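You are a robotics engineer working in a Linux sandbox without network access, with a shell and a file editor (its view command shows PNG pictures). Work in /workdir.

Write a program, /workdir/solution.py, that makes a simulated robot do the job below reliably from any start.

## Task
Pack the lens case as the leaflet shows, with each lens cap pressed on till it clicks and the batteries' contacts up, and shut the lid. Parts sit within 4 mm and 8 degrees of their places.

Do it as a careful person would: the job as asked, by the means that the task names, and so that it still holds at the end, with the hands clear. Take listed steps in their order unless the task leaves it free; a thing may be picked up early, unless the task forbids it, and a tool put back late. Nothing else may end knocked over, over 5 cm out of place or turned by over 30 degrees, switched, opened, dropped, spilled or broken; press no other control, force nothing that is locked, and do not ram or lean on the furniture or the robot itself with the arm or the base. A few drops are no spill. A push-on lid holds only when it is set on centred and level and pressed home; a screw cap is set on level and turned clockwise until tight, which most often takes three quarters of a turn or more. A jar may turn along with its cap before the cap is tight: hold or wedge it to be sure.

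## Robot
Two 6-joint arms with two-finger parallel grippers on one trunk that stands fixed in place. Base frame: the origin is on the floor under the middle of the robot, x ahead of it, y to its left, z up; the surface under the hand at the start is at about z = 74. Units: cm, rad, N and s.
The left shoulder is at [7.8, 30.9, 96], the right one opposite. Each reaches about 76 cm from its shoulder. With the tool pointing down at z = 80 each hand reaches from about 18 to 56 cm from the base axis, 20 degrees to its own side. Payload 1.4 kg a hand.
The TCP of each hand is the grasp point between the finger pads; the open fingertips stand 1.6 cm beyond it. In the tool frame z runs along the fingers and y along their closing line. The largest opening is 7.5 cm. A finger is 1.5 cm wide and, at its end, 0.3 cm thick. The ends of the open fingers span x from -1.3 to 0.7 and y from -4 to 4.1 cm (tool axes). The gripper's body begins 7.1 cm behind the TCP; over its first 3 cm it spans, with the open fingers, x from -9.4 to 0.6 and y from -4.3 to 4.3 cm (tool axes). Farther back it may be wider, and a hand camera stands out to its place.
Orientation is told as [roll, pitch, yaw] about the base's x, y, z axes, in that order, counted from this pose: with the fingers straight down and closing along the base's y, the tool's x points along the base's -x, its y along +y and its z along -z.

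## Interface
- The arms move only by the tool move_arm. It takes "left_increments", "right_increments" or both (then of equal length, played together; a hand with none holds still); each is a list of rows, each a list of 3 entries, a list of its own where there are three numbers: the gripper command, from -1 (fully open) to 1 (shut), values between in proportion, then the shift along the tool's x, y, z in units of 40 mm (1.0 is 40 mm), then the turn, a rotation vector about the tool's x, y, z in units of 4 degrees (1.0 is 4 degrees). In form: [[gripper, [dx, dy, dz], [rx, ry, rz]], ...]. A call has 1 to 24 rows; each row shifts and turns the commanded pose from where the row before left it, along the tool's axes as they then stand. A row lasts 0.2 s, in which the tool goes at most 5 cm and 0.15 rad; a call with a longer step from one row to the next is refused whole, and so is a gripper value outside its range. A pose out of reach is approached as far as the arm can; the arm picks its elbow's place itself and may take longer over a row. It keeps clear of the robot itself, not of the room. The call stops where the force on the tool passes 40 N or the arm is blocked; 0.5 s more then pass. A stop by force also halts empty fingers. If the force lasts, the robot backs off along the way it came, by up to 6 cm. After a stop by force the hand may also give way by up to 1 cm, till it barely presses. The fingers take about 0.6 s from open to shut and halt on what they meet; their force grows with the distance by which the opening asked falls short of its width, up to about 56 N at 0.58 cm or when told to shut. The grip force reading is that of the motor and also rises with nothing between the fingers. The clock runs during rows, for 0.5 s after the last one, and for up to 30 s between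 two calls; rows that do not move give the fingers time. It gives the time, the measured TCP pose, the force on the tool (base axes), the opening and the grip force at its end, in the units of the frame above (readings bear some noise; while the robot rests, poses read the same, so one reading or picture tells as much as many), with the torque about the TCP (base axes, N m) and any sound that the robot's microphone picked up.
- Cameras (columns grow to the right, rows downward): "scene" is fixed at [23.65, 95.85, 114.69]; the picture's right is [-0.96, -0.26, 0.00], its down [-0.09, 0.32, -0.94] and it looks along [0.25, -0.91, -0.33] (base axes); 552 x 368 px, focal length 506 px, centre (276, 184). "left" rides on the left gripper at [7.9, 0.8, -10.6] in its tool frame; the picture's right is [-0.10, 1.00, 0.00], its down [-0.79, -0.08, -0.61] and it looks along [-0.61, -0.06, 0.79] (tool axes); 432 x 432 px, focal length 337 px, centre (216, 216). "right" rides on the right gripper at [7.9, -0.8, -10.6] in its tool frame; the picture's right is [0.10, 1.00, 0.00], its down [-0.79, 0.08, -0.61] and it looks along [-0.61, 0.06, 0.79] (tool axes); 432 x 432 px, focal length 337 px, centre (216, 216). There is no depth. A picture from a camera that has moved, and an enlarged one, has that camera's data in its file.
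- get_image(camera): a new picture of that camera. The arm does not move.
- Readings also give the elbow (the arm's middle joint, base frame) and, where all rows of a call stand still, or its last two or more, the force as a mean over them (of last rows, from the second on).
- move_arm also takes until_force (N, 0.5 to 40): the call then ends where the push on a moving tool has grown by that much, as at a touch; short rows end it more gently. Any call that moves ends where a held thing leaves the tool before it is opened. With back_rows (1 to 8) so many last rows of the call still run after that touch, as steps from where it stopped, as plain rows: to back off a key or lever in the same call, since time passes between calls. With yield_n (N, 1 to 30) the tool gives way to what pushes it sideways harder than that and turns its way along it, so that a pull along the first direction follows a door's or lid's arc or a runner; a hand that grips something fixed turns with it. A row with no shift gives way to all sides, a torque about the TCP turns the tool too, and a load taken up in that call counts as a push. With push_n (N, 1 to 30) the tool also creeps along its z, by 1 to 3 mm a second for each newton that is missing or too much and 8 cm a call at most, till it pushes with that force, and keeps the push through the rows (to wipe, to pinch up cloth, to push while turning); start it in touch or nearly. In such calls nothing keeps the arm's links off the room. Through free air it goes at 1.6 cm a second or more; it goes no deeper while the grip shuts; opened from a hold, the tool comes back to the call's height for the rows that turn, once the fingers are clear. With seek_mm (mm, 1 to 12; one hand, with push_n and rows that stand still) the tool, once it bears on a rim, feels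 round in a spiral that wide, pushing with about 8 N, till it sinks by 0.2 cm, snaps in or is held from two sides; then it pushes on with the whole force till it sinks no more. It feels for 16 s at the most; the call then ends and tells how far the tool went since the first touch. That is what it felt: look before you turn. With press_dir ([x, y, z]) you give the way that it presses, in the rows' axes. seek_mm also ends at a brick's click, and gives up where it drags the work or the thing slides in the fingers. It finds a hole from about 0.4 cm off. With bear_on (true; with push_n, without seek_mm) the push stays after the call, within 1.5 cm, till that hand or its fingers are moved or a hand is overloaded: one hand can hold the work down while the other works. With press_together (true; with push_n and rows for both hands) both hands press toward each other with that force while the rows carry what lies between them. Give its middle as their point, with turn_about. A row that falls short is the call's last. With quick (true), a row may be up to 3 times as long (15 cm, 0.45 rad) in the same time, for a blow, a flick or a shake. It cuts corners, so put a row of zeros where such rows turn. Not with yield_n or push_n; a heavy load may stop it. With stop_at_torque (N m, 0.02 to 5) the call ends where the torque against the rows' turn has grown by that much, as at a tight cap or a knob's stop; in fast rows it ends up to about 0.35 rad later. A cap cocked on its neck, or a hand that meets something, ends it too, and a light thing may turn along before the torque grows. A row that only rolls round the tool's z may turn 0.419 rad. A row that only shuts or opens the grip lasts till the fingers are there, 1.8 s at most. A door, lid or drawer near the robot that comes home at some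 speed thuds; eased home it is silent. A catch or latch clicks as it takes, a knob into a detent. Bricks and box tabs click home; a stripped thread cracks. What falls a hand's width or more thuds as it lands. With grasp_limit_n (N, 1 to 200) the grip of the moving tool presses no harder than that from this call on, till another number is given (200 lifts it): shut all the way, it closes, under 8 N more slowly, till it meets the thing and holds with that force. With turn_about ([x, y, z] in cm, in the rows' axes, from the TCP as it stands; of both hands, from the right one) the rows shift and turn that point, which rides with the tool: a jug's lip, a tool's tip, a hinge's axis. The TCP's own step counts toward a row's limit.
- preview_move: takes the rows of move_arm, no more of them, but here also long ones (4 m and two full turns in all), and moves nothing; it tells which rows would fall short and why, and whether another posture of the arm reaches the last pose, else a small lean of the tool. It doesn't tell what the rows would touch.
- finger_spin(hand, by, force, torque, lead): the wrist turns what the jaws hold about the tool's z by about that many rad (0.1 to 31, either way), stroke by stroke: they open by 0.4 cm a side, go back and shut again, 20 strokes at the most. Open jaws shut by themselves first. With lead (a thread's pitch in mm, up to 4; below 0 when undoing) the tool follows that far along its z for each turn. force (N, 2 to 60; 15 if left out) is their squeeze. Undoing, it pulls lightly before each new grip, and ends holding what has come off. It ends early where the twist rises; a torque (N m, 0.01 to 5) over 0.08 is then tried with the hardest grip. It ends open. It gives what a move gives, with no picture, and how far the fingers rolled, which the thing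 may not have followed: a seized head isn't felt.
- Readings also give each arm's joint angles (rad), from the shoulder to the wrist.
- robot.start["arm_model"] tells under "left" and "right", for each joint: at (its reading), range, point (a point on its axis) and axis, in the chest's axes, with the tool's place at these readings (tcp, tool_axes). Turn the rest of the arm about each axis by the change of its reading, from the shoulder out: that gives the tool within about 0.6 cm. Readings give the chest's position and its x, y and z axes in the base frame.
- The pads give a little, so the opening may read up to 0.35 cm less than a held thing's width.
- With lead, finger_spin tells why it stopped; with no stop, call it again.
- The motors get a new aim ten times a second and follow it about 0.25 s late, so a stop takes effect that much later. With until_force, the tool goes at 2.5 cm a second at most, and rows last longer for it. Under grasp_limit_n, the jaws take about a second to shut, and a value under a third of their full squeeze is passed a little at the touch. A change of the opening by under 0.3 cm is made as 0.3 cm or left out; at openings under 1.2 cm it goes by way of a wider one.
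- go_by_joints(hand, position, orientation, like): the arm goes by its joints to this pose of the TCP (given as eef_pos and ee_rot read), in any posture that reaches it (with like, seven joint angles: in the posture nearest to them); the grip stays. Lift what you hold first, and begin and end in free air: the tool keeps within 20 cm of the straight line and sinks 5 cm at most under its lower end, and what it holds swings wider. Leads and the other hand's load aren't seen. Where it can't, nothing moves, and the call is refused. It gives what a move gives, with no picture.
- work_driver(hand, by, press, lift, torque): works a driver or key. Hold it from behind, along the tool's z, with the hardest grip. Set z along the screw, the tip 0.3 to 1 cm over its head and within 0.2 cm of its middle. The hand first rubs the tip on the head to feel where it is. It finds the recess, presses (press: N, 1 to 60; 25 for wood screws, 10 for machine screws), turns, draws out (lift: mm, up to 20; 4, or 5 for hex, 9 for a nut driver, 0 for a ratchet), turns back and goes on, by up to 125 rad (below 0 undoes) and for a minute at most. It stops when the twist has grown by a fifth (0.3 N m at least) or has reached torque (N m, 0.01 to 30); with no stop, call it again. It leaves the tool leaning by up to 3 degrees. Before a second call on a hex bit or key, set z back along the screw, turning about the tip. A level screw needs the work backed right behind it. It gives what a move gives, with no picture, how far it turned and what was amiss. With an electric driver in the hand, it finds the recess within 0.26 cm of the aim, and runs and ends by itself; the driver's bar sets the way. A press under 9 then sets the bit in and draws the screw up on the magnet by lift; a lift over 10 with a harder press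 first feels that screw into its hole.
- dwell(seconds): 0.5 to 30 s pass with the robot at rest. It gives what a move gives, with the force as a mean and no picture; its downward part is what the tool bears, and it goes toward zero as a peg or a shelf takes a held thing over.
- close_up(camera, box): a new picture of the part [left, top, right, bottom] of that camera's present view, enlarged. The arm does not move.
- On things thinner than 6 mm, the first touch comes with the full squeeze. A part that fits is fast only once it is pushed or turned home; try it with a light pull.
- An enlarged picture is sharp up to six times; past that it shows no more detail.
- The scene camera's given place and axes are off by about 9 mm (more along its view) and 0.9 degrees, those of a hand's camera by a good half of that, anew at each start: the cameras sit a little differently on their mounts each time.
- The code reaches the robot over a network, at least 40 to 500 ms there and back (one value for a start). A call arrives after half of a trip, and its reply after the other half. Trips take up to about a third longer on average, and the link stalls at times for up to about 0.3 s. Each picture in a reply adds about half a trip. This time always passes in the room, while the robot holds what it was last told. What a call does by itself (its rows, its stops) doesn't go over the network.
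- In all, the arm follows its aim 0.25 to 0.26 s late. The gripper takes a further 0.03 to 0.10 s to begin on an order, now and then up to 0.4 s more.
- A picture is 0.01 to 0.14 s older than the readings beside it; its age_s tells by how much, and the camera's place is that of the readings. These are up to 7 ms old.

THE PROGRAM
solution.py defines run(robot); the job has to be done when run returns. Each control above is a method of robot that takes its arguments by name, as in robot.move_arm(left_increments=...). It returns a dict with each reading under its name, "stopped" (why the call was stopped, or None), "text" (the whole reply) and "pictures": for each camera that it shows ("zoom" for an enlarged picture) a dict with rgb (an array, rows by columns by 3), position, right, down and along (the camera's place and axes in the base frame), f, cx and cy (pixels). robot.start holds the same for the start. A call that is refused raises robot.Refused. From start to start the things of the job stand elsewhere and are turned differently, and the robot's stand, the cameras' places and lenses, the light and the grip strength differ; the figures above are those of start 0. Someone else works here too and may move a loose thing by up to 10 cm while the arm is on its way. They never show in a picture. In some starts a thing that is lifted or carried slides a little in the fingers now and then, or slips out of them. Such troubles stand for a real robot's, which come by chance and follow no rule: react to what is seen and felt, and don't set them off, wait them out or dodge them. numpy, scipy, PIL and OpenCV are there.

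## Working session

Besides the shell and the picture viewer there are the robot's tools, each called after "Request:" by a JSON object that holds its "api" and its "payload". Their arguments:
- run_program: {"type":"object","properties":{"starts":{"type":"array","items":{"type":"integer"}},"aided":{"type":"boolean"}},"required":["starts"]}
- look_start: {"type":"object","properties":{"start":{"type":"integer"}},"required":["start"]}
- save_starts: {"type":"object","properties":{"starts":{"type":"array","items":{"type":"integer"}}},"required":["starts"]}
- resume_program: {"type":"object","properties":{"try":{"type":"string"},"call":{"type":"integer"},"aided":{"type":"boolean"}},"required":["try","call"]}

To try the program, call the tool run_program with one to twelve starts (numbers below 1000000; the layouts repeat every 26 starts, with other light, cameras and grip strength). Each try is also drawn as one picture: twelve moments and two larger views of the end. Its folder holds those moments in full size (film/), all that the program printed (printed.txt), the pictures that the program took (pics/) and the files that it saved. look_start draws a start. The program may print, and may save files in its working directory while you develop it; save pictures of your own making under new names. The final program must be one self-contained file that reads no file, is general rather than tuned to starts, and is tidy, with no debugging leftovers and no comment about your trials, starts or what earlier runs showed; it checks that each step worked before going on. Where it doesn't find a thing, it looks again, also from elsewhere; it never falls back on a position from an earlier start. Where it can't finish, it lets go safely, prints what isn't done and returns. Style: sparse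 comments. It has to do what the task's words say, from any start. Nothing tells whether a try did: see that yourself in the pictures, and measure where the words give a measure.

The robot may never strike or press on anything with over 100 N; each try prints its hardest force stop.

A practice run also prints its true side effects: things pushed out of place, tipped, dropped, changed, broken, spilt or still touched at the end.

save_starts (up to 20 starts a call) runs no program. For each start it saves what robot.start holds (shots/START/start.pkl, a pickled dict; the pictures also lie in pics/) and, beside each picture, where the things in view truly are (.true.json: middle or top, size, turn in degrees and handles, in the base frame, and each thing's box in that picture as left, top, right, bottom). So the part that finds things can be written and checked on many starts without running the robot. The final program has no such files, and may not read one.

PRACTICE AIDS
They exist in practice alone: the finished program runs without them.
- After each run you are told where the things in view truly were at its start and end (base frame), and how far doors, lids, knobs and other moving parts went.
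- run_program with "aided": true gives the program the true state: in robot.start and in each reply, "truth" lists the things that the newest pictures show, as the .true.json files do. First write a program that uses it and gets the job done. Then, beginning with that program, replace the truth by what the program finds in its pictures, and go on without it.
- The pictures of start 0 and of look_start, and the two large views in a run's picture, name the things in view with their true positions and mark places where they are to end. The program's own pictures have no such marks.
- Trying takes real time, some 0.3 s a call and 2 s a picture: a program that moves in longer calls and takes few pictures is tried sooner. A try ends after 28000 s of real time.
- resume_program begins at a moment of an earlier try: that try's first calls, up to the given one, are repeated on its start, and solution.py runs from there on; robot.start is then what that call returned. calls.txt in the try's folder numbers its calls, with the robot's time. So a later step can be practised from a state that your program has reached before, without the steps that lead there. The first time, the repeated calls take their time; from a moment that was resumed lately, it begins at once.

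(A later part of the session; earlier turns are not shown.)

```bash
cd /workdir; cat src/c_models.py src/d_world.py
```

```text
# The things of the job. A part's frame is at the middle of its foot, the case's at the middle of its foam's top,
# with x along the hinge and y toward it.

ANY = (0, 0, 0)
ON_DARK = {'red': (1, -0.3, -0.3), 'yellow': (1, 0.8, -0.4), 'green': (-0.3, 1, 0.1), 'white': (1, 1, 1),
           'orange': (1, 0.5, -0.2), 'blue': (0, 0.4, 1), 'grey': (1, 1, 1)}
ON_TABLE = {'red': (1, -0.6, -0.4), 'yellow': (0.6, 0.4, -1), 'green': (-0.65, 1, -0.35), 'white': (1, 0.6, 0.2),
            'orange': (1, 0, -1), 'blue': (-1, 0, 1), 'grey': (-1, 0, 1), 'gold': (0.5, 0.3, -1),
            'black': (0.45, -0.25, -1)}
HUES = {'red': ((0.55, -0.15), (2, 0.1)), 'yellow': ((0.15, 0.5), (0.35, 1.6)), 'green': ((-0.4, 0.25), (-1.6, 1.4)),
        'white': ((-0.25, -0.25), (0.15, 0.15))}
LENSES = {'red': (5.5, 4.8, -10.72), 'yellow': (5.1, 5.2, -3.42), 'green': (4.7, 5.5, 3.88), 'white': (4.3, 5.8, 11.18)}
FILTERS = {'orange': -11.5, 'blue': -7.5, 'grey': -3.5}
RACK_SLOTS, RACK_FLOOR = (-4.2, 0, 4.2), 0.6
WELL_Y, SLOT_Y, POCKET_Y, POCKETS = 4.2, -3.8, -4.0, (3.5, 10.3)
FOAM, DEPTH = TABLE + 3.8, 3.0
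HINGE, LID_LENGTH, LID_DEPTH = 8.9, 17.6, 4.4
LID_OPEN, LID_AJAR = 108 * DEG, 60 * DEG
CAP_HEIGHT, CAP_DEPTH = 1.4, 1.1


def has_hue(logs, colour, within=0.3):
    """HUES gives each paint's range of (red - green, green - blue); yellow is paler still in full sun."""
    a, b = np.array(HUES[colour])
    chroma = -np.diff(logs, axis=-1) - a
    bleached = np.clip(logs.max(-1) - 0.3, 0, 0.3) * (colour == 'yellow')
    return norm(chroma - np.clip(chroma @ (b - a) / ((b - a) @ (b - a)), -bleached, 1)[..., None] * (b - a)) < within


def case_edges():
    labels = [marking(oblong(x, 0.7, -0.15, 2.65, 0.76, 0.33), ON_DARK[c]) for c, (_, _, x) in LENSES.items()]
    labels += [marking(oblong(x, -7.34, -0.15, 2.24, 0.94, 0.33), ON_DARK[c]) for c, x in FILTERS.items()]
    return Edges(*labels, marking(oblong(0, 0, -0.15, 29.98, 16.37, 0.8), (-1, -0.1, 0.5)))


def bevelled_top(radius, height, count, step):
    """The outline of a round top with a bevelled edge: either of the bevel's rims, as the view has it."""
    place, tangent, out = circle(0, 0, height, radius, count)
    bevel = unit(out + EZ)
    return (edge_rows(place - 0.12 * EZ, tangent, bevel, bevel, out, unit(step)),
            edge_rows(place - 0.12 * out, tangent, bevel, EZ, bevel - 0.07 * EZ, unit(step)))


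def lens_edges(colour, count):
    r, h = LENSES[colour][0] / 2, LENSES[colour][1]
    place, tangent, out = circle(0, 0, h - 1.3, r + 0.04, count)
    return Edges(edge_rows(place, tangent, unit(out + EZ), unit(out + 0.3 * EZ), out - 0.07 * EZ, unit(ON_TABLE[colour])),
                 side_edge(circle(0, 0, h - 2, r + 0.03, count), ON_DARK[colour]),
                 side_edge(circle(0, 0, h - 1.25, r - 0.22, count), ON_DARK[colour], -1),
                 side_edge(circle(0, 0, 0.36, r - 0.02, count // 2), ON_TABLE['black']),
                 *bevelled_top(r - 0.31, h + 0.02, count // 2, ON_TABLE['black']))


def cap_edges(colour, count, step=None):
    r, step = LENSES[colour][0] / 2, step or ON_TABLE[colour]
    return Edges(*bevelled_top(r, CAP_HEIGHT, count, step), side_edge(circle(0, 0, 0, r, count), step))


def battery_edges(spacing):
    contacts = [marking(oblong(x, 0, 5.22, 0.4, 0.81, spacing), ON_TABLE['gold']) for x in (-0.81, 0, 0.81)]
    return Edges(*contacts, top_edge(oblong(0, 0, 5.1, 3.78, 2.18, 1.6 * spacing), ON_TABLE['white']),
                 side_edge(oblong(0, 0, 0.1, 3.78, 2.18, 1.6 * spacing), ON_TABLE['white']))


def rack_edges(spacing):
    outline = [edge(oblong(0, 0, z, 13, 7.2, spacing), (1, 0.2, -1)) for edge, z in ((top_edge, 2), (side_edge, 0))]
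    return Edges(*outline)


def box_edges(size, spacing):
    """All twelve edges of a box, each seen while one of its two faces is."""
    rows, axes, half = [], np.eye(3), np.array(size) / 2
    for k, first, second in zip(*grid(range(3), (-1, 1), (-1, 1))):
        a, b = first * axes[k - 1], second * axes[k - 2]
        count = int(max(size[k] / spacing, 7))
        place = (a + b + EZ + axes[k] * np.linspace(-0.8, 0.8, count)[:, None]) * half - 0.02 * (a + b)
        rows += [edge_rows(place, axes[k], unit(a + b), front, back, ANY) for front, back in ((a, 0 * a), (b, a))]
    return Edges(*rows)


def finger_edges():
    outer = np.array([[0.64, 3.945, 1.6], [0.655, 4.42, -1.16], [0.685, 5.76, -4.41]])
    inner = np.array([[0.48, 3.742, 1.6], [-0.53, 3.75, 1.63], [-1.83, 3.77, 0.26], [-4.94, 3.96, -3.32]])
    lines = [(a, b, 8, EY) for a, b in zip(outer, outer[1:])] + [(a, b, 6, -EY) for a, b in zip(inner, inner[1:])]
    rows = []
    for mirror in ([1, 1, 1], [1, -1, 1]):
        for a, b, count, out in lines + [(outer[0], inner[0], 3, EZ)]:
            place = a + (b - a) * np.linspace(0.15, 0.85, count)[:, None]
            rows.append(edge_rows(place * mirror, unit(b - a) * mirror, out * mirror, unit(EX - EZ), 0 * EZ,
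                                  unit([-0.7, -1, -1.3])))
    return Edges(*rows)


def gripper_hulls(width):
    """Convex pieces of the gripper as its own camera sees it, in the tool frame."""
    front = [[0.65, 0.2, 1.63], [0.6, 0, 1.63], [-0.55, 0, 1.65], [-1.85, 0, 0.3], [-3.1, 0.05, -1.2], [0.67, 0.7, -1.2]]
    back = [[-3.1, 0.05, -1.2], [0.67, 0.7, -1.2], [-5, 0.2, -3.3], [-9.5, 0.4, -4.3], [0.7, 2.8, -5.8], [0.7, 0.3, -6.5]]
    hulls = [(np.array(piece) + [0, width / 2, 0]) * [1, sign, 1] for piece in (front, back) for sign in (1, -1)]
    return hulls + [np.c_[tuple(grid([0.8, -9.5], [-6.5, 6.5], [-5.9, -10]))]]


def lid_edges():
    """The lid's outline against whatever lies beyond it, and its label."""
    rows, axes, half = [], np.eye(3), np.array([15.5, 8.7, 1.95])
    for k, first, second in zip(*grid(range(3), (-1, 1), (-1, 1))):
        a, b = first * axes[k - 1], second * axes[k - 2]
        place = (a + b + axes[k] * np.linspace(-0.85, 0.85, int(2 * half[k]))[:, None]) * half + [0, -HINGE, half[2]]
        if (a + b)[1] < 1:
            rows += [edge_rows(place, axes[k], unit(a + b), *faces, unit(ON_TABLE['orange'])) for faces in ((a, b), (b, a))]
    return Edges(*rows, marking(oblong(0, 0.2 - HINGE, 3.9, 10.15, 3.05, 0.6), ON_TABLE['blue']))


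CASE_EDGES, FINGER_EDGES, LID_EDGES = case_edges(), finger_edges(), lid_edges()


class Solid:
    """A box, given by its pose and its ranges, whose upright corners are rounded by radius."""

    def __init__(self, pose, xs, ys, zs, radius=0.0, owner=None):
        ranges = np.array([xs, ys, zs], float)
        self.pose, self.half = pose @ shift(*ranges.mean(1)), np.ptp(ranges, axis=1) / 2
        self.radius, self.owner, self.inverse = float(radius), owner, inv(self.pose)
        self.core, self.reach = (self.half - [radius, radius, 0])[:, None], np.abs(self.pose[:3, :3]) @ self.half

    def distance(self, points):
        shape, inverse = points.shape[:-1], self.inverse.astype(points.dtype)
        x, y, z = np.abs(inverse[:3, :3] @ points.reshape(-1, 3).T + inverse[:3, 3:]) - self.core.astype(points.dtype)
        side = np.sqrt(np.maximum(x, 0) ** 2 + np.maximum(y, 0) ** 2) + np.minimum(np.maximum(x, y), 0) - self.radius
        return (np.sqrt(np.maximum(side, 0) ** 2 + np.maximum(z, 0) ** 2) + np.minimum(np.maximum(side, z), 0)).reshape(shape)

    def corners(self, margin=0.0):
        if self.radius:
            return apply(self.pose, np.vstack([circle(0, 0, z * self.half[2], self.radius + margin, 20)[0] for z in (-1, 1)]))
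        return apply(self.pose, np.c_[tuple(grid(*[(-h, h) for h in self.half + [margin, margin, 0]]))])

    def blocks(self, eye, points, margin=0.0):
        a, b = [p @ self.inverse[:3, :3].T + self.inverse[:3, 3] for p in (eye, points)]
        half = self.half + margin - [0.1 * self.radius, 0.1 * self.radius, 0]
        ray = np.where(np.abs(b - a) < 1e-9, 1e-9, b - a)
        near, far = (-half - a) / ray, (half - a) / ray
        return np.maximum(np.minimum(near, far).max(-1), 0) < np.minimum(np.maximum(near, far).min(-1), 0.995)


def lid_frame(case, angle):
    """At the hinge, with the shut lid lying along -y and rising along z."""
    return case @ shift(y=HINGE) @ turn(0, -angle)


def case_solids(case, angle=LID_OPEN):
    lid = lid_frame(case, angle)
    return [Solid(case, (-15.5, 15.5), (-8.7, 8.9), (-3.8, 0), owner='case'),
            Solid(case, (-4.8, 4.8), (-11.4, -8.7), (-2.8, -0.6), owner='case'),
            Solid(lid, (-15.5, 15.5), (-LID_LENGTH, 0), (0, LID_DEPTH), owner='lid'),
            Solid(lid, (-2, 2), (-LID_LENGTH - 0.6, -LID_LENGTH), (-1.2, 1.5), owner='lid')]


class Thing:
    """A loose thing. Its pose is None while it hasn't been found; once packed it has a seat in the case's frame."""

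    def __init__(self, kind, colour, size, model, rough, gap, period=0.0):
        self.kind, self.colour, self.size = kind, colour, np.array(size, float)
        self.model, self.rough, self.gap, self.period = model, rough, gap, period
        self.name = f'{colour} {kind}'.strip()
        self.close = cap_edges(colour, 64, ANY) if kind == 'cap' else model
        self.pose, self.seat, self.failures = None, None, 0

    def solid(self, pose=None):
        x, y, z = self.size
        return Solid(self.pose if pose is None else pose, (-x / 2, x / 2), (-y / 2, y / 2), (0, z),
                     0.0 if self.period else x / 2, self)

    def seats(self):
        if self.kind == 'battery':
            return [shift(x, POCKET_Y, -DEPTH) for x in POCKETS]
        if self.kind == 'filter':
            return [shift(FILTERS[self.colour], SLOT_Y, -DEPTH)]
        _, height, x = LENSES[self.colour]
        return [shift(x, WELL_Y, (height - CAP_DEPTH) * (self.kind == 'cap') - DEPTH)]

    def plausible(self, view, poses):
        """Those of the poses at which a point or two of the thing would have about the right colour."""
        if self.kind == 'cap':
            return poses[has_hue(view.colours(shift(z=CAP_HEIGHT), poses[:, :3, 3]), self.colour, 0.45)]
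        if self.kind == 'lens' and self.colour != 'white':
            toward = unit((view.pose[:3, 3] - poses[:, :3, 3]) * [1, 1, 0]) * (self.size[0] / 2 - 0.05)
            return poses[np.any([has_hue(view.colours(shift(z=self.size[2] - drop), poses[:, :3, 3] + toward * out),
                                         self.colour, 0.4) for drop, out in ((1.4, 1), (1.1, 0.9), (1.7, 1.1))], 0)]
        if self.kind == 'rack':
            logs = [view.colours(shift(x, y, 2), poses[:, :3, 3]) for x, y in zip(*grid(span(2, 2), span(2, 2)))]
            poses = poses[np.sum([log[:, 0] > log[:, 2] + 0.1 for log in logs], 0) >= 4]
        if self.kind == 'battery':
            gold = [view.colours(shift(x, y, 5.2), poses[:, :3, 3]) @ unit(ON_TABLE['gold'])
                    for x, y in ((0, 0), (0.7, 0.7), (-0.7, 0.7), (0.7, -0.7), (-0.7, -0.7))]
            poses = poses[gold[0] > np.sort(gold[1:], 0)[2] + 0.08]
        return (poses[:, None] @ turn(2, np.arange(0, self.period + 0.01, 0.21))).reshape(-1, 4, 4)

    def painted(self, view, model, fit, within):
        if self.kind not in ('lens', 'cap'):
            return True
        rows = [k for k in fit.index if self.kind == 'cap' or 1 < self.size[2] - model.place[k, 2] < 2.1]
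        logs = view.colours(fit.world, (model.place - (0.15 if self.kind == 'lens' else 0.4) * model.out)[rows])
        return has_hue(logs, self.colour, within).sum() > 0.5 * max(len(rows), 10)


def make_parts():
    parts = [Thing('lens', c, (d, d, h), lens_edges(c, 64), lens_edges(c, 20), 0.3) for c, (d, h, _) in LENSES.items()]
    parts += [Thing('cap', c, (d, d, CAP_HEIGHT), cap_edges(c, 64), cap_edges(c, 20), 0.35)
              for c, (d, _, _) in LENSES.items()]
    parts += [Thing('filter', c, (0.8, 5, 5), box_edges((0.8, 5, 5), 0.3), None, 0.2, np.pi) for c in FILTERS]
    return parts + [Thing('battery', '', (3.8, 2.2, 5.2), battery_edges(0.2), battery_edges(0.8), 0.22, np.pi)
                    for _ in POCKETS]


SHEET = turn(0, 63 * DEG) @ shift(y=14.85)


def leaflet_edges():
    """The three pictures of the shut case in the leaflet's lower row."""
    rows = []
    for x, slant, length, width in ((-5.1, -0.25, 8.2, 4.6), (4.9, -0.25, 8.2, 4.6), (15.0, 0, 9.0, 5.4)):
        place, tangent, out = oblong(0, 0, 0, length, width, 2.0)
        T = SHEET @ flat(x, -7.4, slant, 0)
        R = T[:3, :3].T
        rows.append(edge_rows(apply(T, place), tangent @ R, out @ R, EZ @ R, 0 * EZ, unit((1, -0.4, -0.7))))
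    return Edges(*rows)


# What is known of the table and of the arms' own errors.

class Calibration:
    """Kalman filter over the case's x, y and yaw and, for each arm, the errors of its joints, base and camera."""

    SIGMA = [0.01, 0.008, 0.008, 0.035, 0.025, 0.04] + [0.9, 0.35, 0.2, 0.003, 0.007, 1e-4] + [0.35, 0.35, 0.65] + [0.004] * 3
    BASE_TILT = -1 * DEG

    def __init__(self):
        self.x = np.zeros(39)
        self.forget()

    def forget(self):
        self.P = doubt(2, 2, 0.1, *self.SIGMA * 2)

    def errors(self, side, x=None):
        return (self.x if x is None else x)[12 - 9 * side:30 - 9 * side].reshape(3, 6)

    def base(self, side, x=None):
        foot = shift(6, 30 * side, 96)
        return foot @ from_twist(self.errors(side, x)[1]) @ turn(1, self.BASE_TILT) @ inv(foot)

    def tool(self, side, q, x=None):
        return self.base(side, x) @ fk(side, q + self.errors(side, x)[0])

    def joints(self, side, T):
        """The joint readings at which the tool truly is at T."""
        return ik(side, inv(self.base(side)) @ T) - self.errors(side)[0]

    def mount(self, side, x=None):
        return camera_mount(side) @ from_twist(self.errors(side, x)[2])

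    def case(self, x=None):
        return flat(*(self.x if x is None else x)[:3], FOAM)

    def put_case(self, pose, sigma):
        self.x[:3] = pose[0, 3], pose[1, 3], yaw_of(pose)
        self.P[:3, :] = self.P[:, :3] = 0
        self.P[:3, :3] = doubt(sigma, sigma, sigma / 15)

    def expect(self, side, relative):
        """A relative pose as the filter expects it, its derivative by the state, and its covariance."""
        T, H = relative(self.x), np.zeros((6, len(self.x)))
        for k in np.r_[:3, 12 - 9 * side:30 - 9 * side]:
            H[:, k] = to_twist(inv(T) @ relative(self.x + 1e-4 * np.eye(len(self.x))[k])) / 1e-4
        joints = H[:, 12 - 9 * side:18 - 9 * side]
        return T, H, H @ self.P @ H.T + 0.0022 ** 2 * joints @ joints.T + doubt(0.03, 0.03, 0.05, 0.002, 0.002, 0.002)

    def learn(self, expected, fit):
        T, H, S = expected
        change, gain = to_twist(inv(T) @ fit.pose), self.P @ H.T @ np.linalg.inv(S)
        if change @ np.linalg.solve(S, change) > 45:
            return False
        self.x += gain @ change
        self.P -= gain @ (S - fit.doubt) @ gain.T
        return True


def peaks(poses, scores, apart, count, least):
    chosen = []
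    while len(chosen) < count and len(scores) and scores.max() > least:
        chosen.append(poses[scores.argmax()])
        far = norm(poses[:, :2, 3] - chosen[-1][:2, 3]) > apart
        poses, scores = poses[far], scores[far]
    return chosen


def best_near(view, model, pose, half, step, yaws, gap):
    x, y, yaw = grid(span(half, step), span(half, step), yaws)
    poses = pose @ flat(x, y, yaw, 0)
    scores = match(view, model, poses, gap)
    return poses[scores.argmax()], scores.max()


class World:
    def __init__(self):
        self.calibration = Calibration()
        self.parts = make_parts()
        self.rack = Thing('rack', '', (13, 7.2, 2), rack_edges(0.4), rack_edges(1.6), 0.8, np.pi)
        self.leaflet, self.table, self.case_known, self.case_lost, self.lid = None, None, False, False, LID_OPEN
        self.empty = []

    @property
    def case(self):
        return self.calibration.case()

    def solids(self, skip=(), case=None, lid=None):
        case = self.case if case is None else case
        solids = [t.solid(None if t.seat is None else case @ t.seat) for t in self.parts + [self.rack]
                  if t.pose is not None and t not in skip]
        if self.case_known:
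            solids += case_solids(case, self.lid if lid is None else lid)
        if self.leaflet is not None:
            solids += [Solid(self.leaflet @ SHEET, (-21, 21), (-15, 15), (-1, 0.1), owner='leaflet'),
                       Solid(self.leaflet, (-21, 21), (11, 19.5), (0, 20), owner='leaflet')]
        return [s for s in solids if s.owner not in skip]

    def leaflet_outline(self):
        if self.leaflet is None:
            return np.zeros((0, 4))
        x, y = grid(span(21, 1.5), (-0.5, 8))
        return np.c_[apply(self.leaflet, np.c_[x, y, 0 * x])[:, :2], 0 * x + 0.5, 3.5 + 2 * y]

    def in_sight(self, eye, points, skip=(), margin=0.1, solids=None):
        clear = np.ones(points.shape[:-1], bool)
        for solid in self.solids(skip) if solids is None else solids:
            clear &= ~solid.blocks(eye, points, margin)
        return clear

    def unhidden(self, view, model, pose, skip):
        clear = self.in_sight(view.pose[:3, 3], apply(pose, model.place), skip)
        return Edges(model.rows[clear]) if clear.sum() > 8 else None

    def visible(self, view, thing, pose):
        """The thing's edges that nothing hides; the rack's go together with those of the filters in it."""
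        model = self.unhidden(view, thing.model, pose, (thing,))
        for part in self.racked() if model and thing is self.rack else ():
            own = self.unhidden(view, part.model, part.pose, (part,))
            model = Edges(model.rows, own.moved(inv(thing.pose) @ part.pose)) if own else model
        return model

    def see_fingers(self, view):
        """Finds how the camera sits on its mount, from the outline of the open fingers."""
        side = view.arm.side
        expected = self.calibration.expect(side, lambda x: inv(self.calibration.mount(side, x)))
        poses = shift(*grid(span(1.6, 0.08), span(1.6, 0.08), span(2.4, 0.24))) @ expected[0]
        start = poses[match(view, FINGER_EDGES, view.pose @ poses, 0.1).argmax()]
        fit = Fit(view, FINGER_EDGES, start, (0.3, 0.2, 0.1, 0.08), expected[2], expected[0])
        return fit.support > 0.7 and self.calibration.learn(expected, fit)

    def see_case(self, view):
        """Fits the case near where it is expected. Gives its pose as this picture has it, or None."""
        cal, side = self.calibration, view.arm.side
        if self.shown(view) < 30:
            return None
        expected = cal.expect(side, lambda x: inv(cal.tool(side, view.q, x) @ cal.mount(side, x)) @ cal.case(x))
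        T, _, S = expected
        model = self.unhidden(view, CASE_EDGES, self.case, ('case',))
        unsure = np.sqrt(max(S[0, 0], S[1, 1]))
        start, _ = best_near(view, model, self.case, min(3 * unsure + 0.2, 5), 0.25,
                             span(min(3 * np.sqrt(S[5, 5]), 0.2), 0.025), 0.22)
        fit = Fit(view, model, inv(view.pose) @ start, (0.5, 0.3, 0.15, 0.08)[int(unsure < 0.4):], S, T)
        labels = (model.step[fit.index].sum(1) > 0).sum()
        if fit.support < 0.55 or labels < (30 if unsure > 0.5 else 12) or not cal.learn(expected, fit):
            return None
        return view.pose @ fit.pose

    def search_case(self, views):
        """Looks for the coloured labels anywhere, and tries the case at every turn about each."""
        guesses = []
        for view in views:
            spots = self.spots(view, FOAM, 0.45, 0, ())
            for colour, at in (('green', (LENSES['green'][2], 0.7)), ('blue', (FILTERS['blue'], -7.34))):
                blob = Edges(marking(circle(0, 0, 0, 0.6, 8), ON_TABLE[colour]))
                for spot in peaks(spots, match(view, blob, spots, 0.55), 2.5, 4, 0.3):
                    x, y, yaw = grid(span(0.7, 0.7), [0], span(np.pi, 3 * DEG))
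                    poses = spot @ turn(2, yaw) @ shift(x - at[0], y - at[1])
                    pose = poses[match(view, CASE_EDGES, poses, 0.35).argmax()]
                    guesses.append((view, *best_near(view, CASE_EDGES, pose, 0.6, 0.3, span(3 * DEG, 1.5 * DEG), 0.3)))
        for view, pose, score in sorted(guesses, key=lambda g: -g[2])[:6]:
            self.calibration.put_case(pose, 2.0)
            self.case_known = True
            if score > 0.25 and self.see_case(view) is not None:
                return True
        self.case_known = False
        return False

    def calibrate(self, views, fingers):
        """The second round starts afresh from the first one's result, so that an early misfit doesn't stay."""
        for again in (False, True):
            if again:
                self.calibration.forget()
                for view in fingers:
                    self.see_fingers(view)
            for view in sorted(views, key=self.shown, reverse=True):
                self.see_case(view)

    def shown(self, view):
        clear = self.in_sight(view.pose[:3, 3], apply(self.case, CASE_EDGES.place), ('case',))
        return (clear & np.isfinite(view.colours(self.case, CASE_EDGES.place)[:, 0])).sum()

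    def spots(self, view, z, step, height, solids, around=None, within=0.0):
        """Places on the table whose point at this height the picture shows."""
        x, y = grid(np.arange(21, 82, step), np.arange(-62, 62, step))
        points = np.c_[x, y, 0 * x + z + height]
        if around is not None:
            points = points[norm(points[:, :2] - around[:2]) < within]
        eye = view.pose[:3, 3]
        uv = view.pixels(apply(inv(view.pose), points))
        keep = np.all((uv > 0) & (uv < view.size - 1), 1) & (norm(points - eye) < 62)
        points, uv = points[keep], uv[keep].astype(int)
        points = points[np.isfinite(view.log[uv[:, 1], uv[:, 0], 0])]
        for solid in solids:
            points = points[~solid.blocks(eye, points) & (solid.distance(points - [0, 0, height - 0.5]) > 0.8)]
        return shift(points[:, 0], points[:, 1], z)

    def search_leaflet(self, views):
        model, views = leaflet_edges(), [view.without(case_solids(self.case)) for view in views]
        x, y, yaw = grid(np.arange(48, 82, 1.2), np.arange(-55, 56, 1.6), np.radians(np.arange(-126, -53, 6)))
        poses = flat(x, y, yaw)
        for gap, half, step in ((1.2, 1.6, 0.4), (0.6, 0.6, 0.2), (0.4, 0, 1)):
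            total, middles = np.zeros(len(poses)), (poses @ [5, 3.4, 6.6, 1])[:, :3]
            for view in views:
                near = np.flatnonzero(np.all(np.abs(view.pixels(apply(inv(view.pose), middles)) - view.centre) < 230, 1))
                total[near] += np.maximum(match(view, model, poses[near], gap) - 0.3, 0)
            best = poses[total.argmax()]
            x, y, yaw = grid(span(half, step), span(half, step), span(3 * half * DEG, 3 * step * DEG))
            poses = best @ flat(x, y, yaw, 0)
        self.leaflet = best if total.max() > 0.7 else None

    def measure_table(self, views):
        """Bounds within which there surely is table: its front edge as seen, else as far as things stand on it."""
        corners = np.vstack([s.corners() for s in self.solids(('lid', 'leaflet'))])[:, :2]
        self.table = np.array([corners.min(0), corners.max(0)])
        y, xs = span(50, 2), np.arange(14, self.table[0, 0] + 1.5, 0.4)
        edge = Edges(marking((np.c_[0 * y, y, 0 * y], EY, -EX), (-1, -0.2, 0.6)))
        scores = sum(match(view, edge, flat(xs, 0), 0.5) for view in views)
        if scores.max() > 2.5:
            self.table[0, 0] = xs[scores.argmax()]

    def fit_standing(self, view, thing, pose, hue=0.3):
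        """Fits a thing that stands upright at about this pose; None if the picture doesn't show it there."""
        model = self.visible(view, thing, pose)
        if model is None:
            return None
        fit = Fit(view, model, inv(view.pose) @ pose, (0.3, 0.15, 0.08),
                  doubt(0.5, 0.5, 0.15, 0.008, 0.008, 0.1 if thing.period else 0.001))
        fit.seen *= len(model.rows) / len(thing.model.rows)
        if fit.seen < 0.3 or fit.count < 10 or not thing.painted(view, model, fit, hue):
            return None
        fit.thing, fit.view = thing, view
        # A narrow gap tells a thing's sharp edges from the soft ones of a patch of light.
        sharp = match(view, model, fit.world[None], max(0.04, 1.5 * norm(fit.pose[:3, 3]) / view.f))[0]
        fit.merit = max(sharp, 0) * fit.support * min(fit.seen + 0.2, 1)
        return fit

    def refit(self, view, thing, pose, within):
        model = self.visible(view, thing, pose)
        if model is None:
            return None
        for step in (within / 7, within / 30):
            pose, _ = best_near(view, model, pose, 7 * step, step, span(step * bool(thing.period), step / 4), max(step, 0.1))
        return self.fit_standing(view, thing, pose, 0.55)

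    def sightings(self, view, things, around=None, within=0.0):
        """Every place where this picture seems to show one of these things."""
        found, spots = [], {}
        big = [s for s in self.solids() if isinstance(s.owner, str)]
        for thing in {t.name: t for t in things}.values():
            step = 1.1 * thing.gap
            if thing.kind not in spots:
                spots[thing.kind] = self.spots(view, TABLE, step, 0.8 * thing.size[2], big, around, within)
            poses = thing.plausible(view, spots[thing.kind])
            many = 1 if thing.colour in ('red', 'green') else 3
            for pose in peaks(poses, match(view, thing.rough, poses, thing.gap), 2.5, many, 0.3):
                pose, score = best_near(view, thing.model, pose, step, step / 3, span(0.12 * bool(thing.period), 0.04), 0.17)
                found.append(self.fit_standing(view, thing, pose) if score > 0.25 else None)
        return [fit for fit in found if fit and fit.merit > 0.15]

    def assign(self, fits, things):
        """Gives the things, the surest first, the places on which their sightings agree; yields each with its votes."""
        fits = list(fits)
        while True:
            solids, names = self.solids(), [t.name for t in things if t.pose is None]
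            fits = [f for f in fits if f.thing.name in names
                    and sum(norm(f.world[:2, 3] - place) < 1.5 for place in self.empty) < 2
                    and all(s.distance(f.world[:3, 3] + EZ * 0.7) > 0.3 * f.thing.size[1] for s in solids)]
            groups = [[g for g in fits if g.thing.name == f.thing.name and norm(g.world[:2, 3] - f.world[:2, 3]) < 1.2]
                      for f in fits]
            votes = [sum(g.merit ** 3 for g in group) for group in groups]
            if not fits or max(votes) < 0.1:
                return
            group = groups[int(np.argmax(votes))]
            best = max(group, key=lambda f: f.merit / norm(f.pose[:3, 3]))
            thing = next(t for t in things if t.name == best.thing.name and t.pose is None)
            thing.pose = level(best.world, TABLE)
            yield thing, max(votes)
            fits = [f for f in fits if f not in group]
            if thing is self.rack and thing.pose is not None:
                self.fill_rack([f.view for f in group])

    def fill_rack(self, views):
        """Tells the filters in the rack's three slots apart by how warm their colour is."""
        top = np.c_[tuple(grid([0], span(2, 0.5), [4.95]))]
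        slots = [self.rack.pose @ shift(x, 0, RACK_FLOOR) for x in RACK_SLOTS]
        logs = [np.vstack([view.colours(slot, top) for view in views]) for slot in slots]
        warmth = [np.nan_to_num(log[:, 0] - log[:, 2]).sum() / (np.isfinite(log[:, 0]).sum() + 1) for log in logs]
        for colour, k in zip(('blue', 'grey', 'orange'), np.argsort(warmth)):
            self.part('filter', colour).pose = slots[k]

    def racked(self):
        if self.rack.pose is None:
            return []
        return [p for p in self.loose('filter') if p.pose is not None and lean_of(p.pose) < 0.3
                and self.rack.solid().distance(p.pose[:3, 3]) < 0]

    def move(self, thing, pose):
        for part in self.racked() if thing is self.rack else ():
            part.pose = pose @ inv(thing.pose) @ part.pose
        thing.pose = pose

    def loose(self, kind=None):
        return [p for p in self.parts if p.seat is None and kind in (None, p.kind)]

    def free_seats(self, part):
        return [seat for seat in part.seats() if not any(np.array_equal(seat, p.seat) for p in self.parts)]

    def part(self, kind, colour):
        return next(p for p in self.parts if (p.kind, p.colour) == (kind, colour))
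```

```bash
cd /workdir; cat src/e_body.py src/f_arm.py src/g_look.py
```

```text
# The arms' shape as balls (x, y, z, radius), and paths that keep it clear of things.

def balls(a, b, count):
    return np.linspace(a, b, count)


FINGER = np.vstack([balls((0.45, 0.15, 1.45, 0.2), (0.35, 0.35, -1.2, 0.35), 5),
                    balls((-0.4, 0.12, 1.45, 0.17), (-1.7, 0.15, 0.15, 0.2), 3),
                    balls((-2.5, 0.2, -0.8, 0.25), (-4.8, 0.3, -3.4, 0.3), 4),
                    balls((0.15, 0.6, -2.3, 0.6), (-0.4, 1.4, -5.3, 1.3), 3),
                    balls((-1.2, 0.3, -1.2, 0.35), (-3.2, 0.9, -4.8, 0.9), 3),
                    balls((-6.3, 0.4, -4.1, 0.4), (-9.1, 0.5, -4.8, 0.5), 3),
                    balls((-3.5, 1.2, -6.5, 1.3), (-8.3, 1.0, -6.5, 1.2), 3)])
PALM = np.vstack([balls((x, -2.9, -8.4, 2.1), (x, 2.9, -8.4, 2.1), 3) for x in (-1, -4.4, -7.8)]
                 + [balls((-4.4, 0, -11.5, 3.6), (-4.4, 0, -16.6, 3.6), 3),
                    balls((1.5, 0, -12.3, 1.3), (5.5, 0, -12.3, 1.3), 3), [[8.5, 0, -11.5, 2.3]]])
WRIST_BALLS = np.array([[0, 0, 0, 4.5], [0, 0, 4, 4], [-4, 0, WRIST, 4], [3, 0, WRIST, 3.5]])
FORE_BALLS = balls((0, 0, 0, 5), (0, 0, FORE - 4, 4), 6)
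UPPER_BALLS = balls((0, 0, 8, 5), (0, 0, UPPER - 5, 5), 3)
STAND = [Solid(shift(), (-20, 17.3), (-47, 47), (0, 89), owner='stand')]


def hand_balls(width):
    finger = FINGER + [0, width / 2, 0, 0]
    return np.vstack([finger, finger * [1, -1, 1, 1], PALM])


def part_balls(thing, hold):
    """A held part's rims, in the tool frame."""
    x, y, z = thing.size
    rim = oblong(0, 0, 0, x, y, 1.0)[0] if thing.period else circle(0, 0, 0, x / 2, 14)[0]
    points = apply(hold, np.vstack([rim + EZ * h for h in np.linspace(0, z, int(z / 2) + 2)] + [0 * EZ]))
    return np.c_[points, np.zeros(len(points))]


class Trouble(Exception):
    """A step didn't go as planned; the caller may try again."""


LEVER = np.array([40, 40, 32, 22, 18, 10])
RANDOM = np.random.default_rng(0)


class Arm:
    def __init__(self, robot, world, side):
        self.robot, self.world, self.side = robot, world, side
        self.name = 'left' if side > 0 else 'right'
        self.heard = ''
        self.read(robot.start)
        self.aim = fk(side, self.q)
        self.grip, self.other = -1.0, None
        self.held, self.hold, self.first_hold, self.held_width = None, None, None, 0.0
        self.lens = robot.start['pictures'][self.name]
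        self.park = np.array([0.75 * side, -0.3, 1.75, 1.48, 0, 0])

    def read(self, reply):
        roll, pitch, yaw = reply[self.name + '_ee_rot']
        self.q = ik(self.side, shift(*reply[self.name + '_eef_pos']) @ turn(2, yaw) @ turn(1, pitch) @ turn(0, roll) @ DOWN)
        self.width, self.force = reply[self.name + '_gripper_width'], np.array(reply[self.name + '_ft_force'])
        self.stopped = reply['stopped']
        self.heard += ''.join(line for line in reply['text'].splitlines() if line.startswith('heard'))

    def tool_at(self, q):
        return self.world.calibration.tool(self.side, q)

    def joints(self, T):
        return self.world.calibration.joints(self.side, T)

    @property
    def tool(self):
        return self.tool_at(self.q)

    @property
    def mount(self):
        return self.world.calibration.mount(self.side)

    def frames(self, q):
        cal = self.world.calibration
        return [cal.base(self.side) @ T for T in links(self.side, q + cal.errors(self.side)[0])]

    def solids(self, q):
        upper, fore, wrist, tool = self.frames(q)
        return [Solid(upper, (-5, 5), (-5, 5), (-10, UPPER + 4)), Solid(fore, (-5, 5), (-5, 5), (0, FORE + 4)),
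                Solid(wrist, (-8, 6), (-5, 5), (0, WRIST + 4)), Solid(tool, (-10, 11), (-7, 7), (-17, 5))]

    def gaps(self, q, solids, width=None, load=None):
        """For each posture, the distance from the solids (4 at most) and the height over the table."""
        hand = hand_balls(self.width if width is None else width)
        shapes = UPPER_BALLS, FORE_BALLS, WRIST_BALLS, hand if load is None else np.vstack([hand, load])
        gap, low = np.full((2, q.size // 6), [[4.0], [np.inf]])
        for T, shape in zip(self.frames(q.reshape(-1, 6)), shapes):
            points, radii = apply(T.astype(np.float32), shape[:, :3].astype(np.float32)), shape[:, 3].astype(np.float32)
            axes = np.ascontiguousarray(points.T)
            least, most = (axes - radii[:, None]).min(1), (axes + radii[:, None]).max(1)
            low = np.minimum(low, least[2])
            for solid in solids:
                middle, reach = solid.pose[:3, 3:], solid.reach[:, None] + 4
                near = np.flatnonzero(((least < middle + reach) & (most > middle - reach)).all(0))
                if len(near):
                    gap[near] = np.minimum(gap[near], (solid.distance(points[near]) - radii).min(1))
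        return np.stack([gap, low - TABLE], -1).reshape(*q.shape[:-1], 2)

    def obstacles(self, skip=()):
        return self.world.solids((self.held, *skip)) + STAND + self.other.solids(self.other.q)

    @property
    def load(self):
        return None if self.held is None else part_balls(self.held, self.hold)

    def play(self, poses, rest=1, **options):
        """Commands the tool through poses as the readings would give them. Says if it went without a stop."""
        poses = list(poses)
        poses += (poses[-1:] or [self.aim]) * rest
        for start in range(0, len(poses), 24):
            rows = []
            for T in poses[start:start + 24]:
                step, self.aim = to_twist(inv(self.aim) @ T), T
                rows.append([self.grip, (step[:3] / 4).tolist(), (step[3:] / (4 * DEG)).tolist()])
            self.read(self.robot.move_arm(**{self.name + '_increments': rows}, **options))
            if self.stopped:
                self.aim = fk(self.side, self.q)
            if self.held is not None and self.width < self.held_width - 0.45:
                raise Trouble(f'the {self.held.name} has slipped out')
            if self.stopped:
                return False
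        return True

    def line(self, T, step=1.0, rest=1, **options):
        """Straight to the true pose T. The aim stays where it is put, so that a push can be taken back."""
        goal = fk(self.side, self.joints(T))
        way = np.r_[goal[:3, 3] - self.aim[:3, 3], to_twist(inv(self.aim) @ goal)[3:]]
        count = int(max(norm(way[:3]) / step, norm(way[3:]) / min(0.06 * step + 0.02, 0.14))) + 1
        poses = [shift(*way[:3] * k) @ self.aim @ from_twist(np.r_[0, 0, 0, way[3:] * k])
                 for k in np.arange(1, count + 1) / count]
        return self.play(poses, rest, **options)

    def go(self, T, step=1.0):
        """Straight through free air; the joints' sag and friction are taken up into the aim."""
        if not self.line(T, step):
            raise Trouble(f'the {self.name} hand met something')
        self.aim = fk(self.side, self.q)

    def push(self, T, force, step=0.5):
        return self.line(self.tool_at(loaded(self.side, self.joints(T), force)), step, 2)

    def settle(self, T, within, height=0.15):
        """Nudges the hand till it rests at T; the joints stick and slip by about a millimetre."""
        for _ in range(12):
            error = T[:3, 3] - self.tool[:3, 3]
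            askew = to_twist(inv(self.tool) @ T)[3:] * [1, 1, 0.6]
            if norm(askew) > 1.2 * DEG or norm(error) > 0.4:
                self.go(T)
            elif norm(error[:2]) > within or abs(error[2]) > height:
                error *= [1, 1, abs(error[2]) > height / 2]
                self.play([shift(*error * 0.75) @ self.aim], 0)
            else:
                break
        self.aim = fk(self.side, self.q)

    def set_width(self, width, rows=1, **options):
        self.grip = float(np.clip(1 - width / 3.75, -1, 1))
        self.play([], rows, **options)

    def route(self, goal, solids):
        """Postures to pass on the way. Margins shrink toward an end that is itself close to something."""
        load, ends = self.load, np.array([self.q, goal])
        at_ends = self.gaps(ends, solids, load=load)

        def free(a, b):
            qs = np.linspace(a, b, int(norm((b - a) * LEVER) / 1.3) + 2)
            away = norm((qs[:, None] - ends) * LEVER)[..., None]
            need = np.minimum((at_ends - 0.15 + away * [slope, 0.1 + 1.3 * slope]).min(1), [2.5, 8.0])
            return (self.gaps(qs, solids, load=load) >= need).all()

        slope, trees, tools = 0.15, ([[ends[0]]], [[ends[1]]]), fk(self.side, ends)
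        lifts = ik(self.side, np.vstack([shift(z=up) @ tools @ shift(z=-back) for up, back in ((4, 4), (7, 0), (0, 7))]))
        found = free(*ends) and [ends[0], ends[1]]
        for slope, spread in zip(*grid((0.15, 0.1, 0.05, 0.01), (4, 7, 11, 16, 22))):
            if found:
                break
            vias = ends[0] + (ends[1] - ends[0]) * RANDOM.uniform(-0.2, 1.2, (150, 1)).clip(0, 1)
            vias = np.clip(vias + RANDOM.normal(0, spread, vias.shape) / LEVER, Q_LOW, Q_HIGH)
            vias = vias[(self.gaps(vias, solids, load=load) > np.minimum(at_ends.min(0) + 1, [2.5, 8])).all(1)]
            vias = sorted(vias, key=lambda v: norm((ends - v) * LEVER).sum())[:16]
            for via in list(lifts[slack(lifts) > 0]) * (spread == 7) + vias:
                joined = [next((path + [via] for path in sorted(tree, key=lambda p: norm((p[-1] - via) * LEVER))[:2]
                                if free(path[-1], via)), None) for tree in trees]
                if all(joined):
                    found = joined[0] + joined[1][-2::-1]
                    break
                for tree, path in zip(trees, joined):
                    tree += [path] if path else []
        if not found:
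            raise Trouble(f'no way for the {self.name} arm')
        for k in range(len(found) - 2, 0, -1):
            if free(found[k - 1], found[k + 1]):
                del found[k]
        return found

    def travel(self, goal, skip=()):
        solids = self.obstacles(skip)
        path, poses = self.route(goal, solids), []
        for a, b in zip(path, path[1:]):
            qs = np.linspace(a, b, int(norm((b - a) * LEVER) * 3) + 2)
            Ts, room = fk(self.side, qs), self.gaps(qs, solids, load=self.load).min(1)
            steps = inv(Ts[:-1]) @ Ts[1:]
            turns = Rotation.from_matrix(steps[:, :3, :3]).magnitude()
            time = np.r_[0, np.cumsum(np.maximum(norm(steps[:, :3, 3]), 29 * turns) / np.clip(0.6 + 0.85 * room[1:], 1, 4))]
            shares = np.interp(np.linspace(0, time[-1], int(time[-1]) + 2)[1:], time, np.linspace(0, 1, len(qs)))
            poses += list(fk(self.side, a + (b - a) * np.r_[shares, 1][:, None]))
        if not self.play(poses):
            raise Trouble(f'the {self.name} arm met something')
        self.aim = fk(self.side, self.q)

    def look(self, points=None):
        """A picture; given points, an enlarged one of the square that holds them."""
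        if points is None:
            picture = self.robot.get_image(camera=self.name)['pictures'][self.name]
        else:
            whole = self.lens
            X = apply(inv(self.tool @ self.mount), points)
            uv = X[:, :2] / np.maximum(X[:, 2:], 1) * whole['f'] + [whole['cx'], whole['cy']]
            size = len(whole['rgb'])
            side = int(np.clip(np.ptp(uv, axis=0).max(), size / 6, size))
            left, top = np.clip((uv.min(0) + uv.max(0) - side) / 2, 0, size - side).astype(int).tolist()
            picture = self.robot.close_up(camera=self.name, box=[left, top, left + side, top + side])['pictures']['zoom']
        return View(picture, self)

    def sees(self, q, points, solids):
        """Which points lie, from each posture, in the part of the picture that the fingers leave free."""
        cameras = self.tool_at(q) @ self.mount
        X = apply(inv(cameras), points)
        u, v = np.abs(X[..., 0] / X[..., 2]), X[..., 1] / X[..., 2]
        shown = (X[..., 2] > 8) & (v > -0.56) & ((u < 0.56) & (v < -0.16) | (u < 0.17) & (v < 0.22))
        return shown & self.world.in_sight(cameras[..., None, :3, 3], points + 0 * X, solids=solids, margin=0.5)

    def postures(self, count):
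        q = RANDOM.uniform([-1.25, -0.6, 0.5, 0.3, -0.9, -1.95], [1.25, 1.3, 2.3, 1.48, 0.9, 1.95], (count, 6))
        tool = fk(self.side, q)
        return q[(np.abs(tool[:, 2, 3] - 95) < 12) & (tool[:, 2, 2] < -0.55) & (tool[:, 0, 3] > 20)]

    def go_to_best(self, q, cost):
        """Goes to the cheapest of these postures that is well clear of everything and can be got to."""
        q = q[np.argsort(cost)[:min(400, np.isfinite(cost).sum())]]
        for goal in q[(self.gaps(q, self.obstacles(), load=self.load) > [3, 8.5]).all(1)][:4]:
            try:
                self.route(goal, self.obstacles())
            except Trouble:
                continue
            self.travel(goal)
            return True
        return False


# Finding things.

SWEEP = [(heading, *joints) for headings, joints in (((0.4, 0, -0.4, -0.8), (-0.2, 1.8, 1.48, 0, 0)),
                                                     ((-0.8, -0.4, 0, 0.4), (0.25, 1.25, 1.48, 0, 0)),
                                                     ((0.2, -0.15, -0.5, -0.85), (0.58, 0.92, 1.45, -0.25, 1.57)))
         for heading in headings]
CELLS = np.c_[tuple(grid(np.arange(23, 78, 2.5), np.arange(-55, 56, 2.5), [TABLE + 1.4]))]


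class Lookout:
    def __init__(self, robot):
        self.world, self.lost = World(), None
        self.arms = [Arm(robot, self.world, side) for side in (-1, 1)]
        self.arms[0].other, self.arms[1].other = self.arms[::-1]

    def use(self, arm):
        if norm((arm.other.q - arm.other.park) * LEVER) > 4:
            arm.other.travel(arm.other.park)

    def view(self, arm, points=None):
        view = arm.look(points)
        view.hide_gripper()
        return view

    def survey(self):
        world, views, fingers = self.world, [], []
        for arm in self.arms:
            arm.go(shift(z=max(102 - arm.tool[2, 3], 0)) @ arm.tool, 2.5)
        for arm in self.arms:
            self.use(arm)
            own = []
            for q in SWEEP:
                arm.travel(np.array(q) * [arm.side, 1, 1, 1, arm.side, arm.side])
                own.append(arm.look())
            fingers.append(copy.copy(own[0]))
            fingers[-1].log = np.mean([view.log for view in own], 0)
            world.see_fingers(fingers[-1])
            for view in own:
                view.hide_gripper()
            views += own
        if not (world.search_case(views[::2]) or world.search_case(views[1::2])):
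            raise Trouble('the case was not found')
        world.calibrate(views, fingers)
        world.search_leaflet(views)
        for arm in self.arms[::-1]:
            self.use(arm)
            for roll in (-1.0, 0.0, 1.0):
                views += self.view_of(arm, apply(world.case, CASE_EDGES.place[::5]), ('case',), 30, roll)
        world.calibrate(views, fingers)
        world.search_leaflet(views)
        self.search([t for t in world.parts if t.kind != 'filter'] + [world.rack], views, looks=8)
        world.measure_table(views)

    def view_of(self, arm, points, skip, distance, roll=None):
        """Moves to where the points show well and takes a picture: a list of one view, or of none."""
        q, middle = arm.postures(6000), points.mean(0)
        q = q[arm.sees(q, middle[None], [])[:, 0]]
        ray = (arm.tool_at(q) @ arm.mount)[:, :3, 3] - middle
        shown = arm.sees(q, points, self.world.solids(skip)).mean(1)
        cost = 12 * (1 - shown) + np.abs(norm(ray) - distance) / 5 + np.abs(np.arccos(unit(ray)[:, 2]) - 0.45) * 4
        cost += norm((q - arm.q) * LEVER) / 40 if roll is None else 2 * np.abs(q[:, 5] - roll) + np.abs(q[:, 4])
        return [self.view(arm)] if arm.go_to_best(q, np.where(shown > 0.25, cost, np.inf)) else []

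    def cover(self, view):
        eye = view.pose[:3, 3]
        shown = np.isfinite(view.colours(shift(), CELLS)[:, 0]) & self.world.in_sight(eye, CELLS, margin=1.0)
        return shown * np.clip((55 - norm(CELLS - eye)) / 25, 0, 0.8)

    def search(self, things, views=(), near=None, looks=20):
        """Looks from ever new places, at what has been seen least, until the things are found and confirmed."""
        world, fits, views = self.world, [], list(views)
        wanted = np.ones(len(CELLS)) if near is None else 0.03 + (norm(CELLS[:, :2] - near[:2]) < 12)
        wanted = wanted * np.clip((76 - np.minimum(*[norm(CELLS[:, :2] - [6, y]) for y in (30, -30)])) / 8, 0, 1)
        for left in range(looks, -1, -1):
            for view in views:
                fits += world.sightings(view, [t for t in things if t.pose is None])
                wanted *= 1 - self.cover(view)
            for thing, votes in world.assign(fits, things):
                place = thing.pose[:2, 3]
                if votes < 0.9 and not self.confirm(thing):
                    thing.pose, fits = None, [f for f in fits if f.thing.name != thing.name
                                              or norm(f.world[:2, 3] - place) > 1.5]
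            if all(t.pose is not None for t in things):
                return True
            wanted *= np.min([s.distance(CELLS) for s in world.solids()], 0) > 1
            views = self.view_most(wanted) if left else []
        return False

    def view_most(self, wanted):
        big, options = [s for s in self.world.solids() if isinstance(s.owner, str)], []
        cells = np.argsort(-wanted)[:250]
        for arm in self.arms:
            if arm.held is None:
                q = arm.postures(3000)
                q = q[(arm.gaps(q, arm.obstacles()) > [3, 8.5]).all(1)]
                reach = norm(CELLS[cells] - (arm.tool_at(q) @ arm.mount)[:, None, :3, 3])
                gain = (arm.sees(q, CELLS[cells], big) * np.clip((55 - reach) / 25, 0, 0.8)) @ wanted[cells]
                options.append((gain.max() * (1.3 if norm(arm.q - arm.park) > 0.2 else 1), arm, q, gain))
        _, arm, q, gain = max(options, key=lambda option: option[0])
        self.use(arm)
        return [self.view(arm)] if arm.go_to_best(q, -gain) else []

    def confirm(self, thing):
        arms = sorted(self.arms, key=lambda arm: -arm.side * thing.pose[1, 3])
        for arm in (arms[0], arms[0] if abs(thing.pose[1, 3]) > 20 else arms[1]):
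            self.use(arm)
            if self.view_of(arm, thing.solid().corners(), (thing,), 24) and self.inspect(arm, thing) is not None:
                return True
        return False

    def inspect(self, arm, thing, within=1.2):
        """Refines a resting thing's pose from an enlarged picture. Gives the pose as this hand sees it, or None."""
        world = self.world
        seen = world.rack if thing in world.racked() else thing
        view = self.view(arm, np.vstack([seen.solid().corners(within), thing.solid().corners(within)]))
        fit = world.refit(view, seen, seen.pose, within)
        if fit is None or fit.merit < 0.32:
            return None
        world.move(seen, level(fit.world, TABLE))
        return shift(z=fit.world[2, 3] - TABLE) @ thing.pose
```

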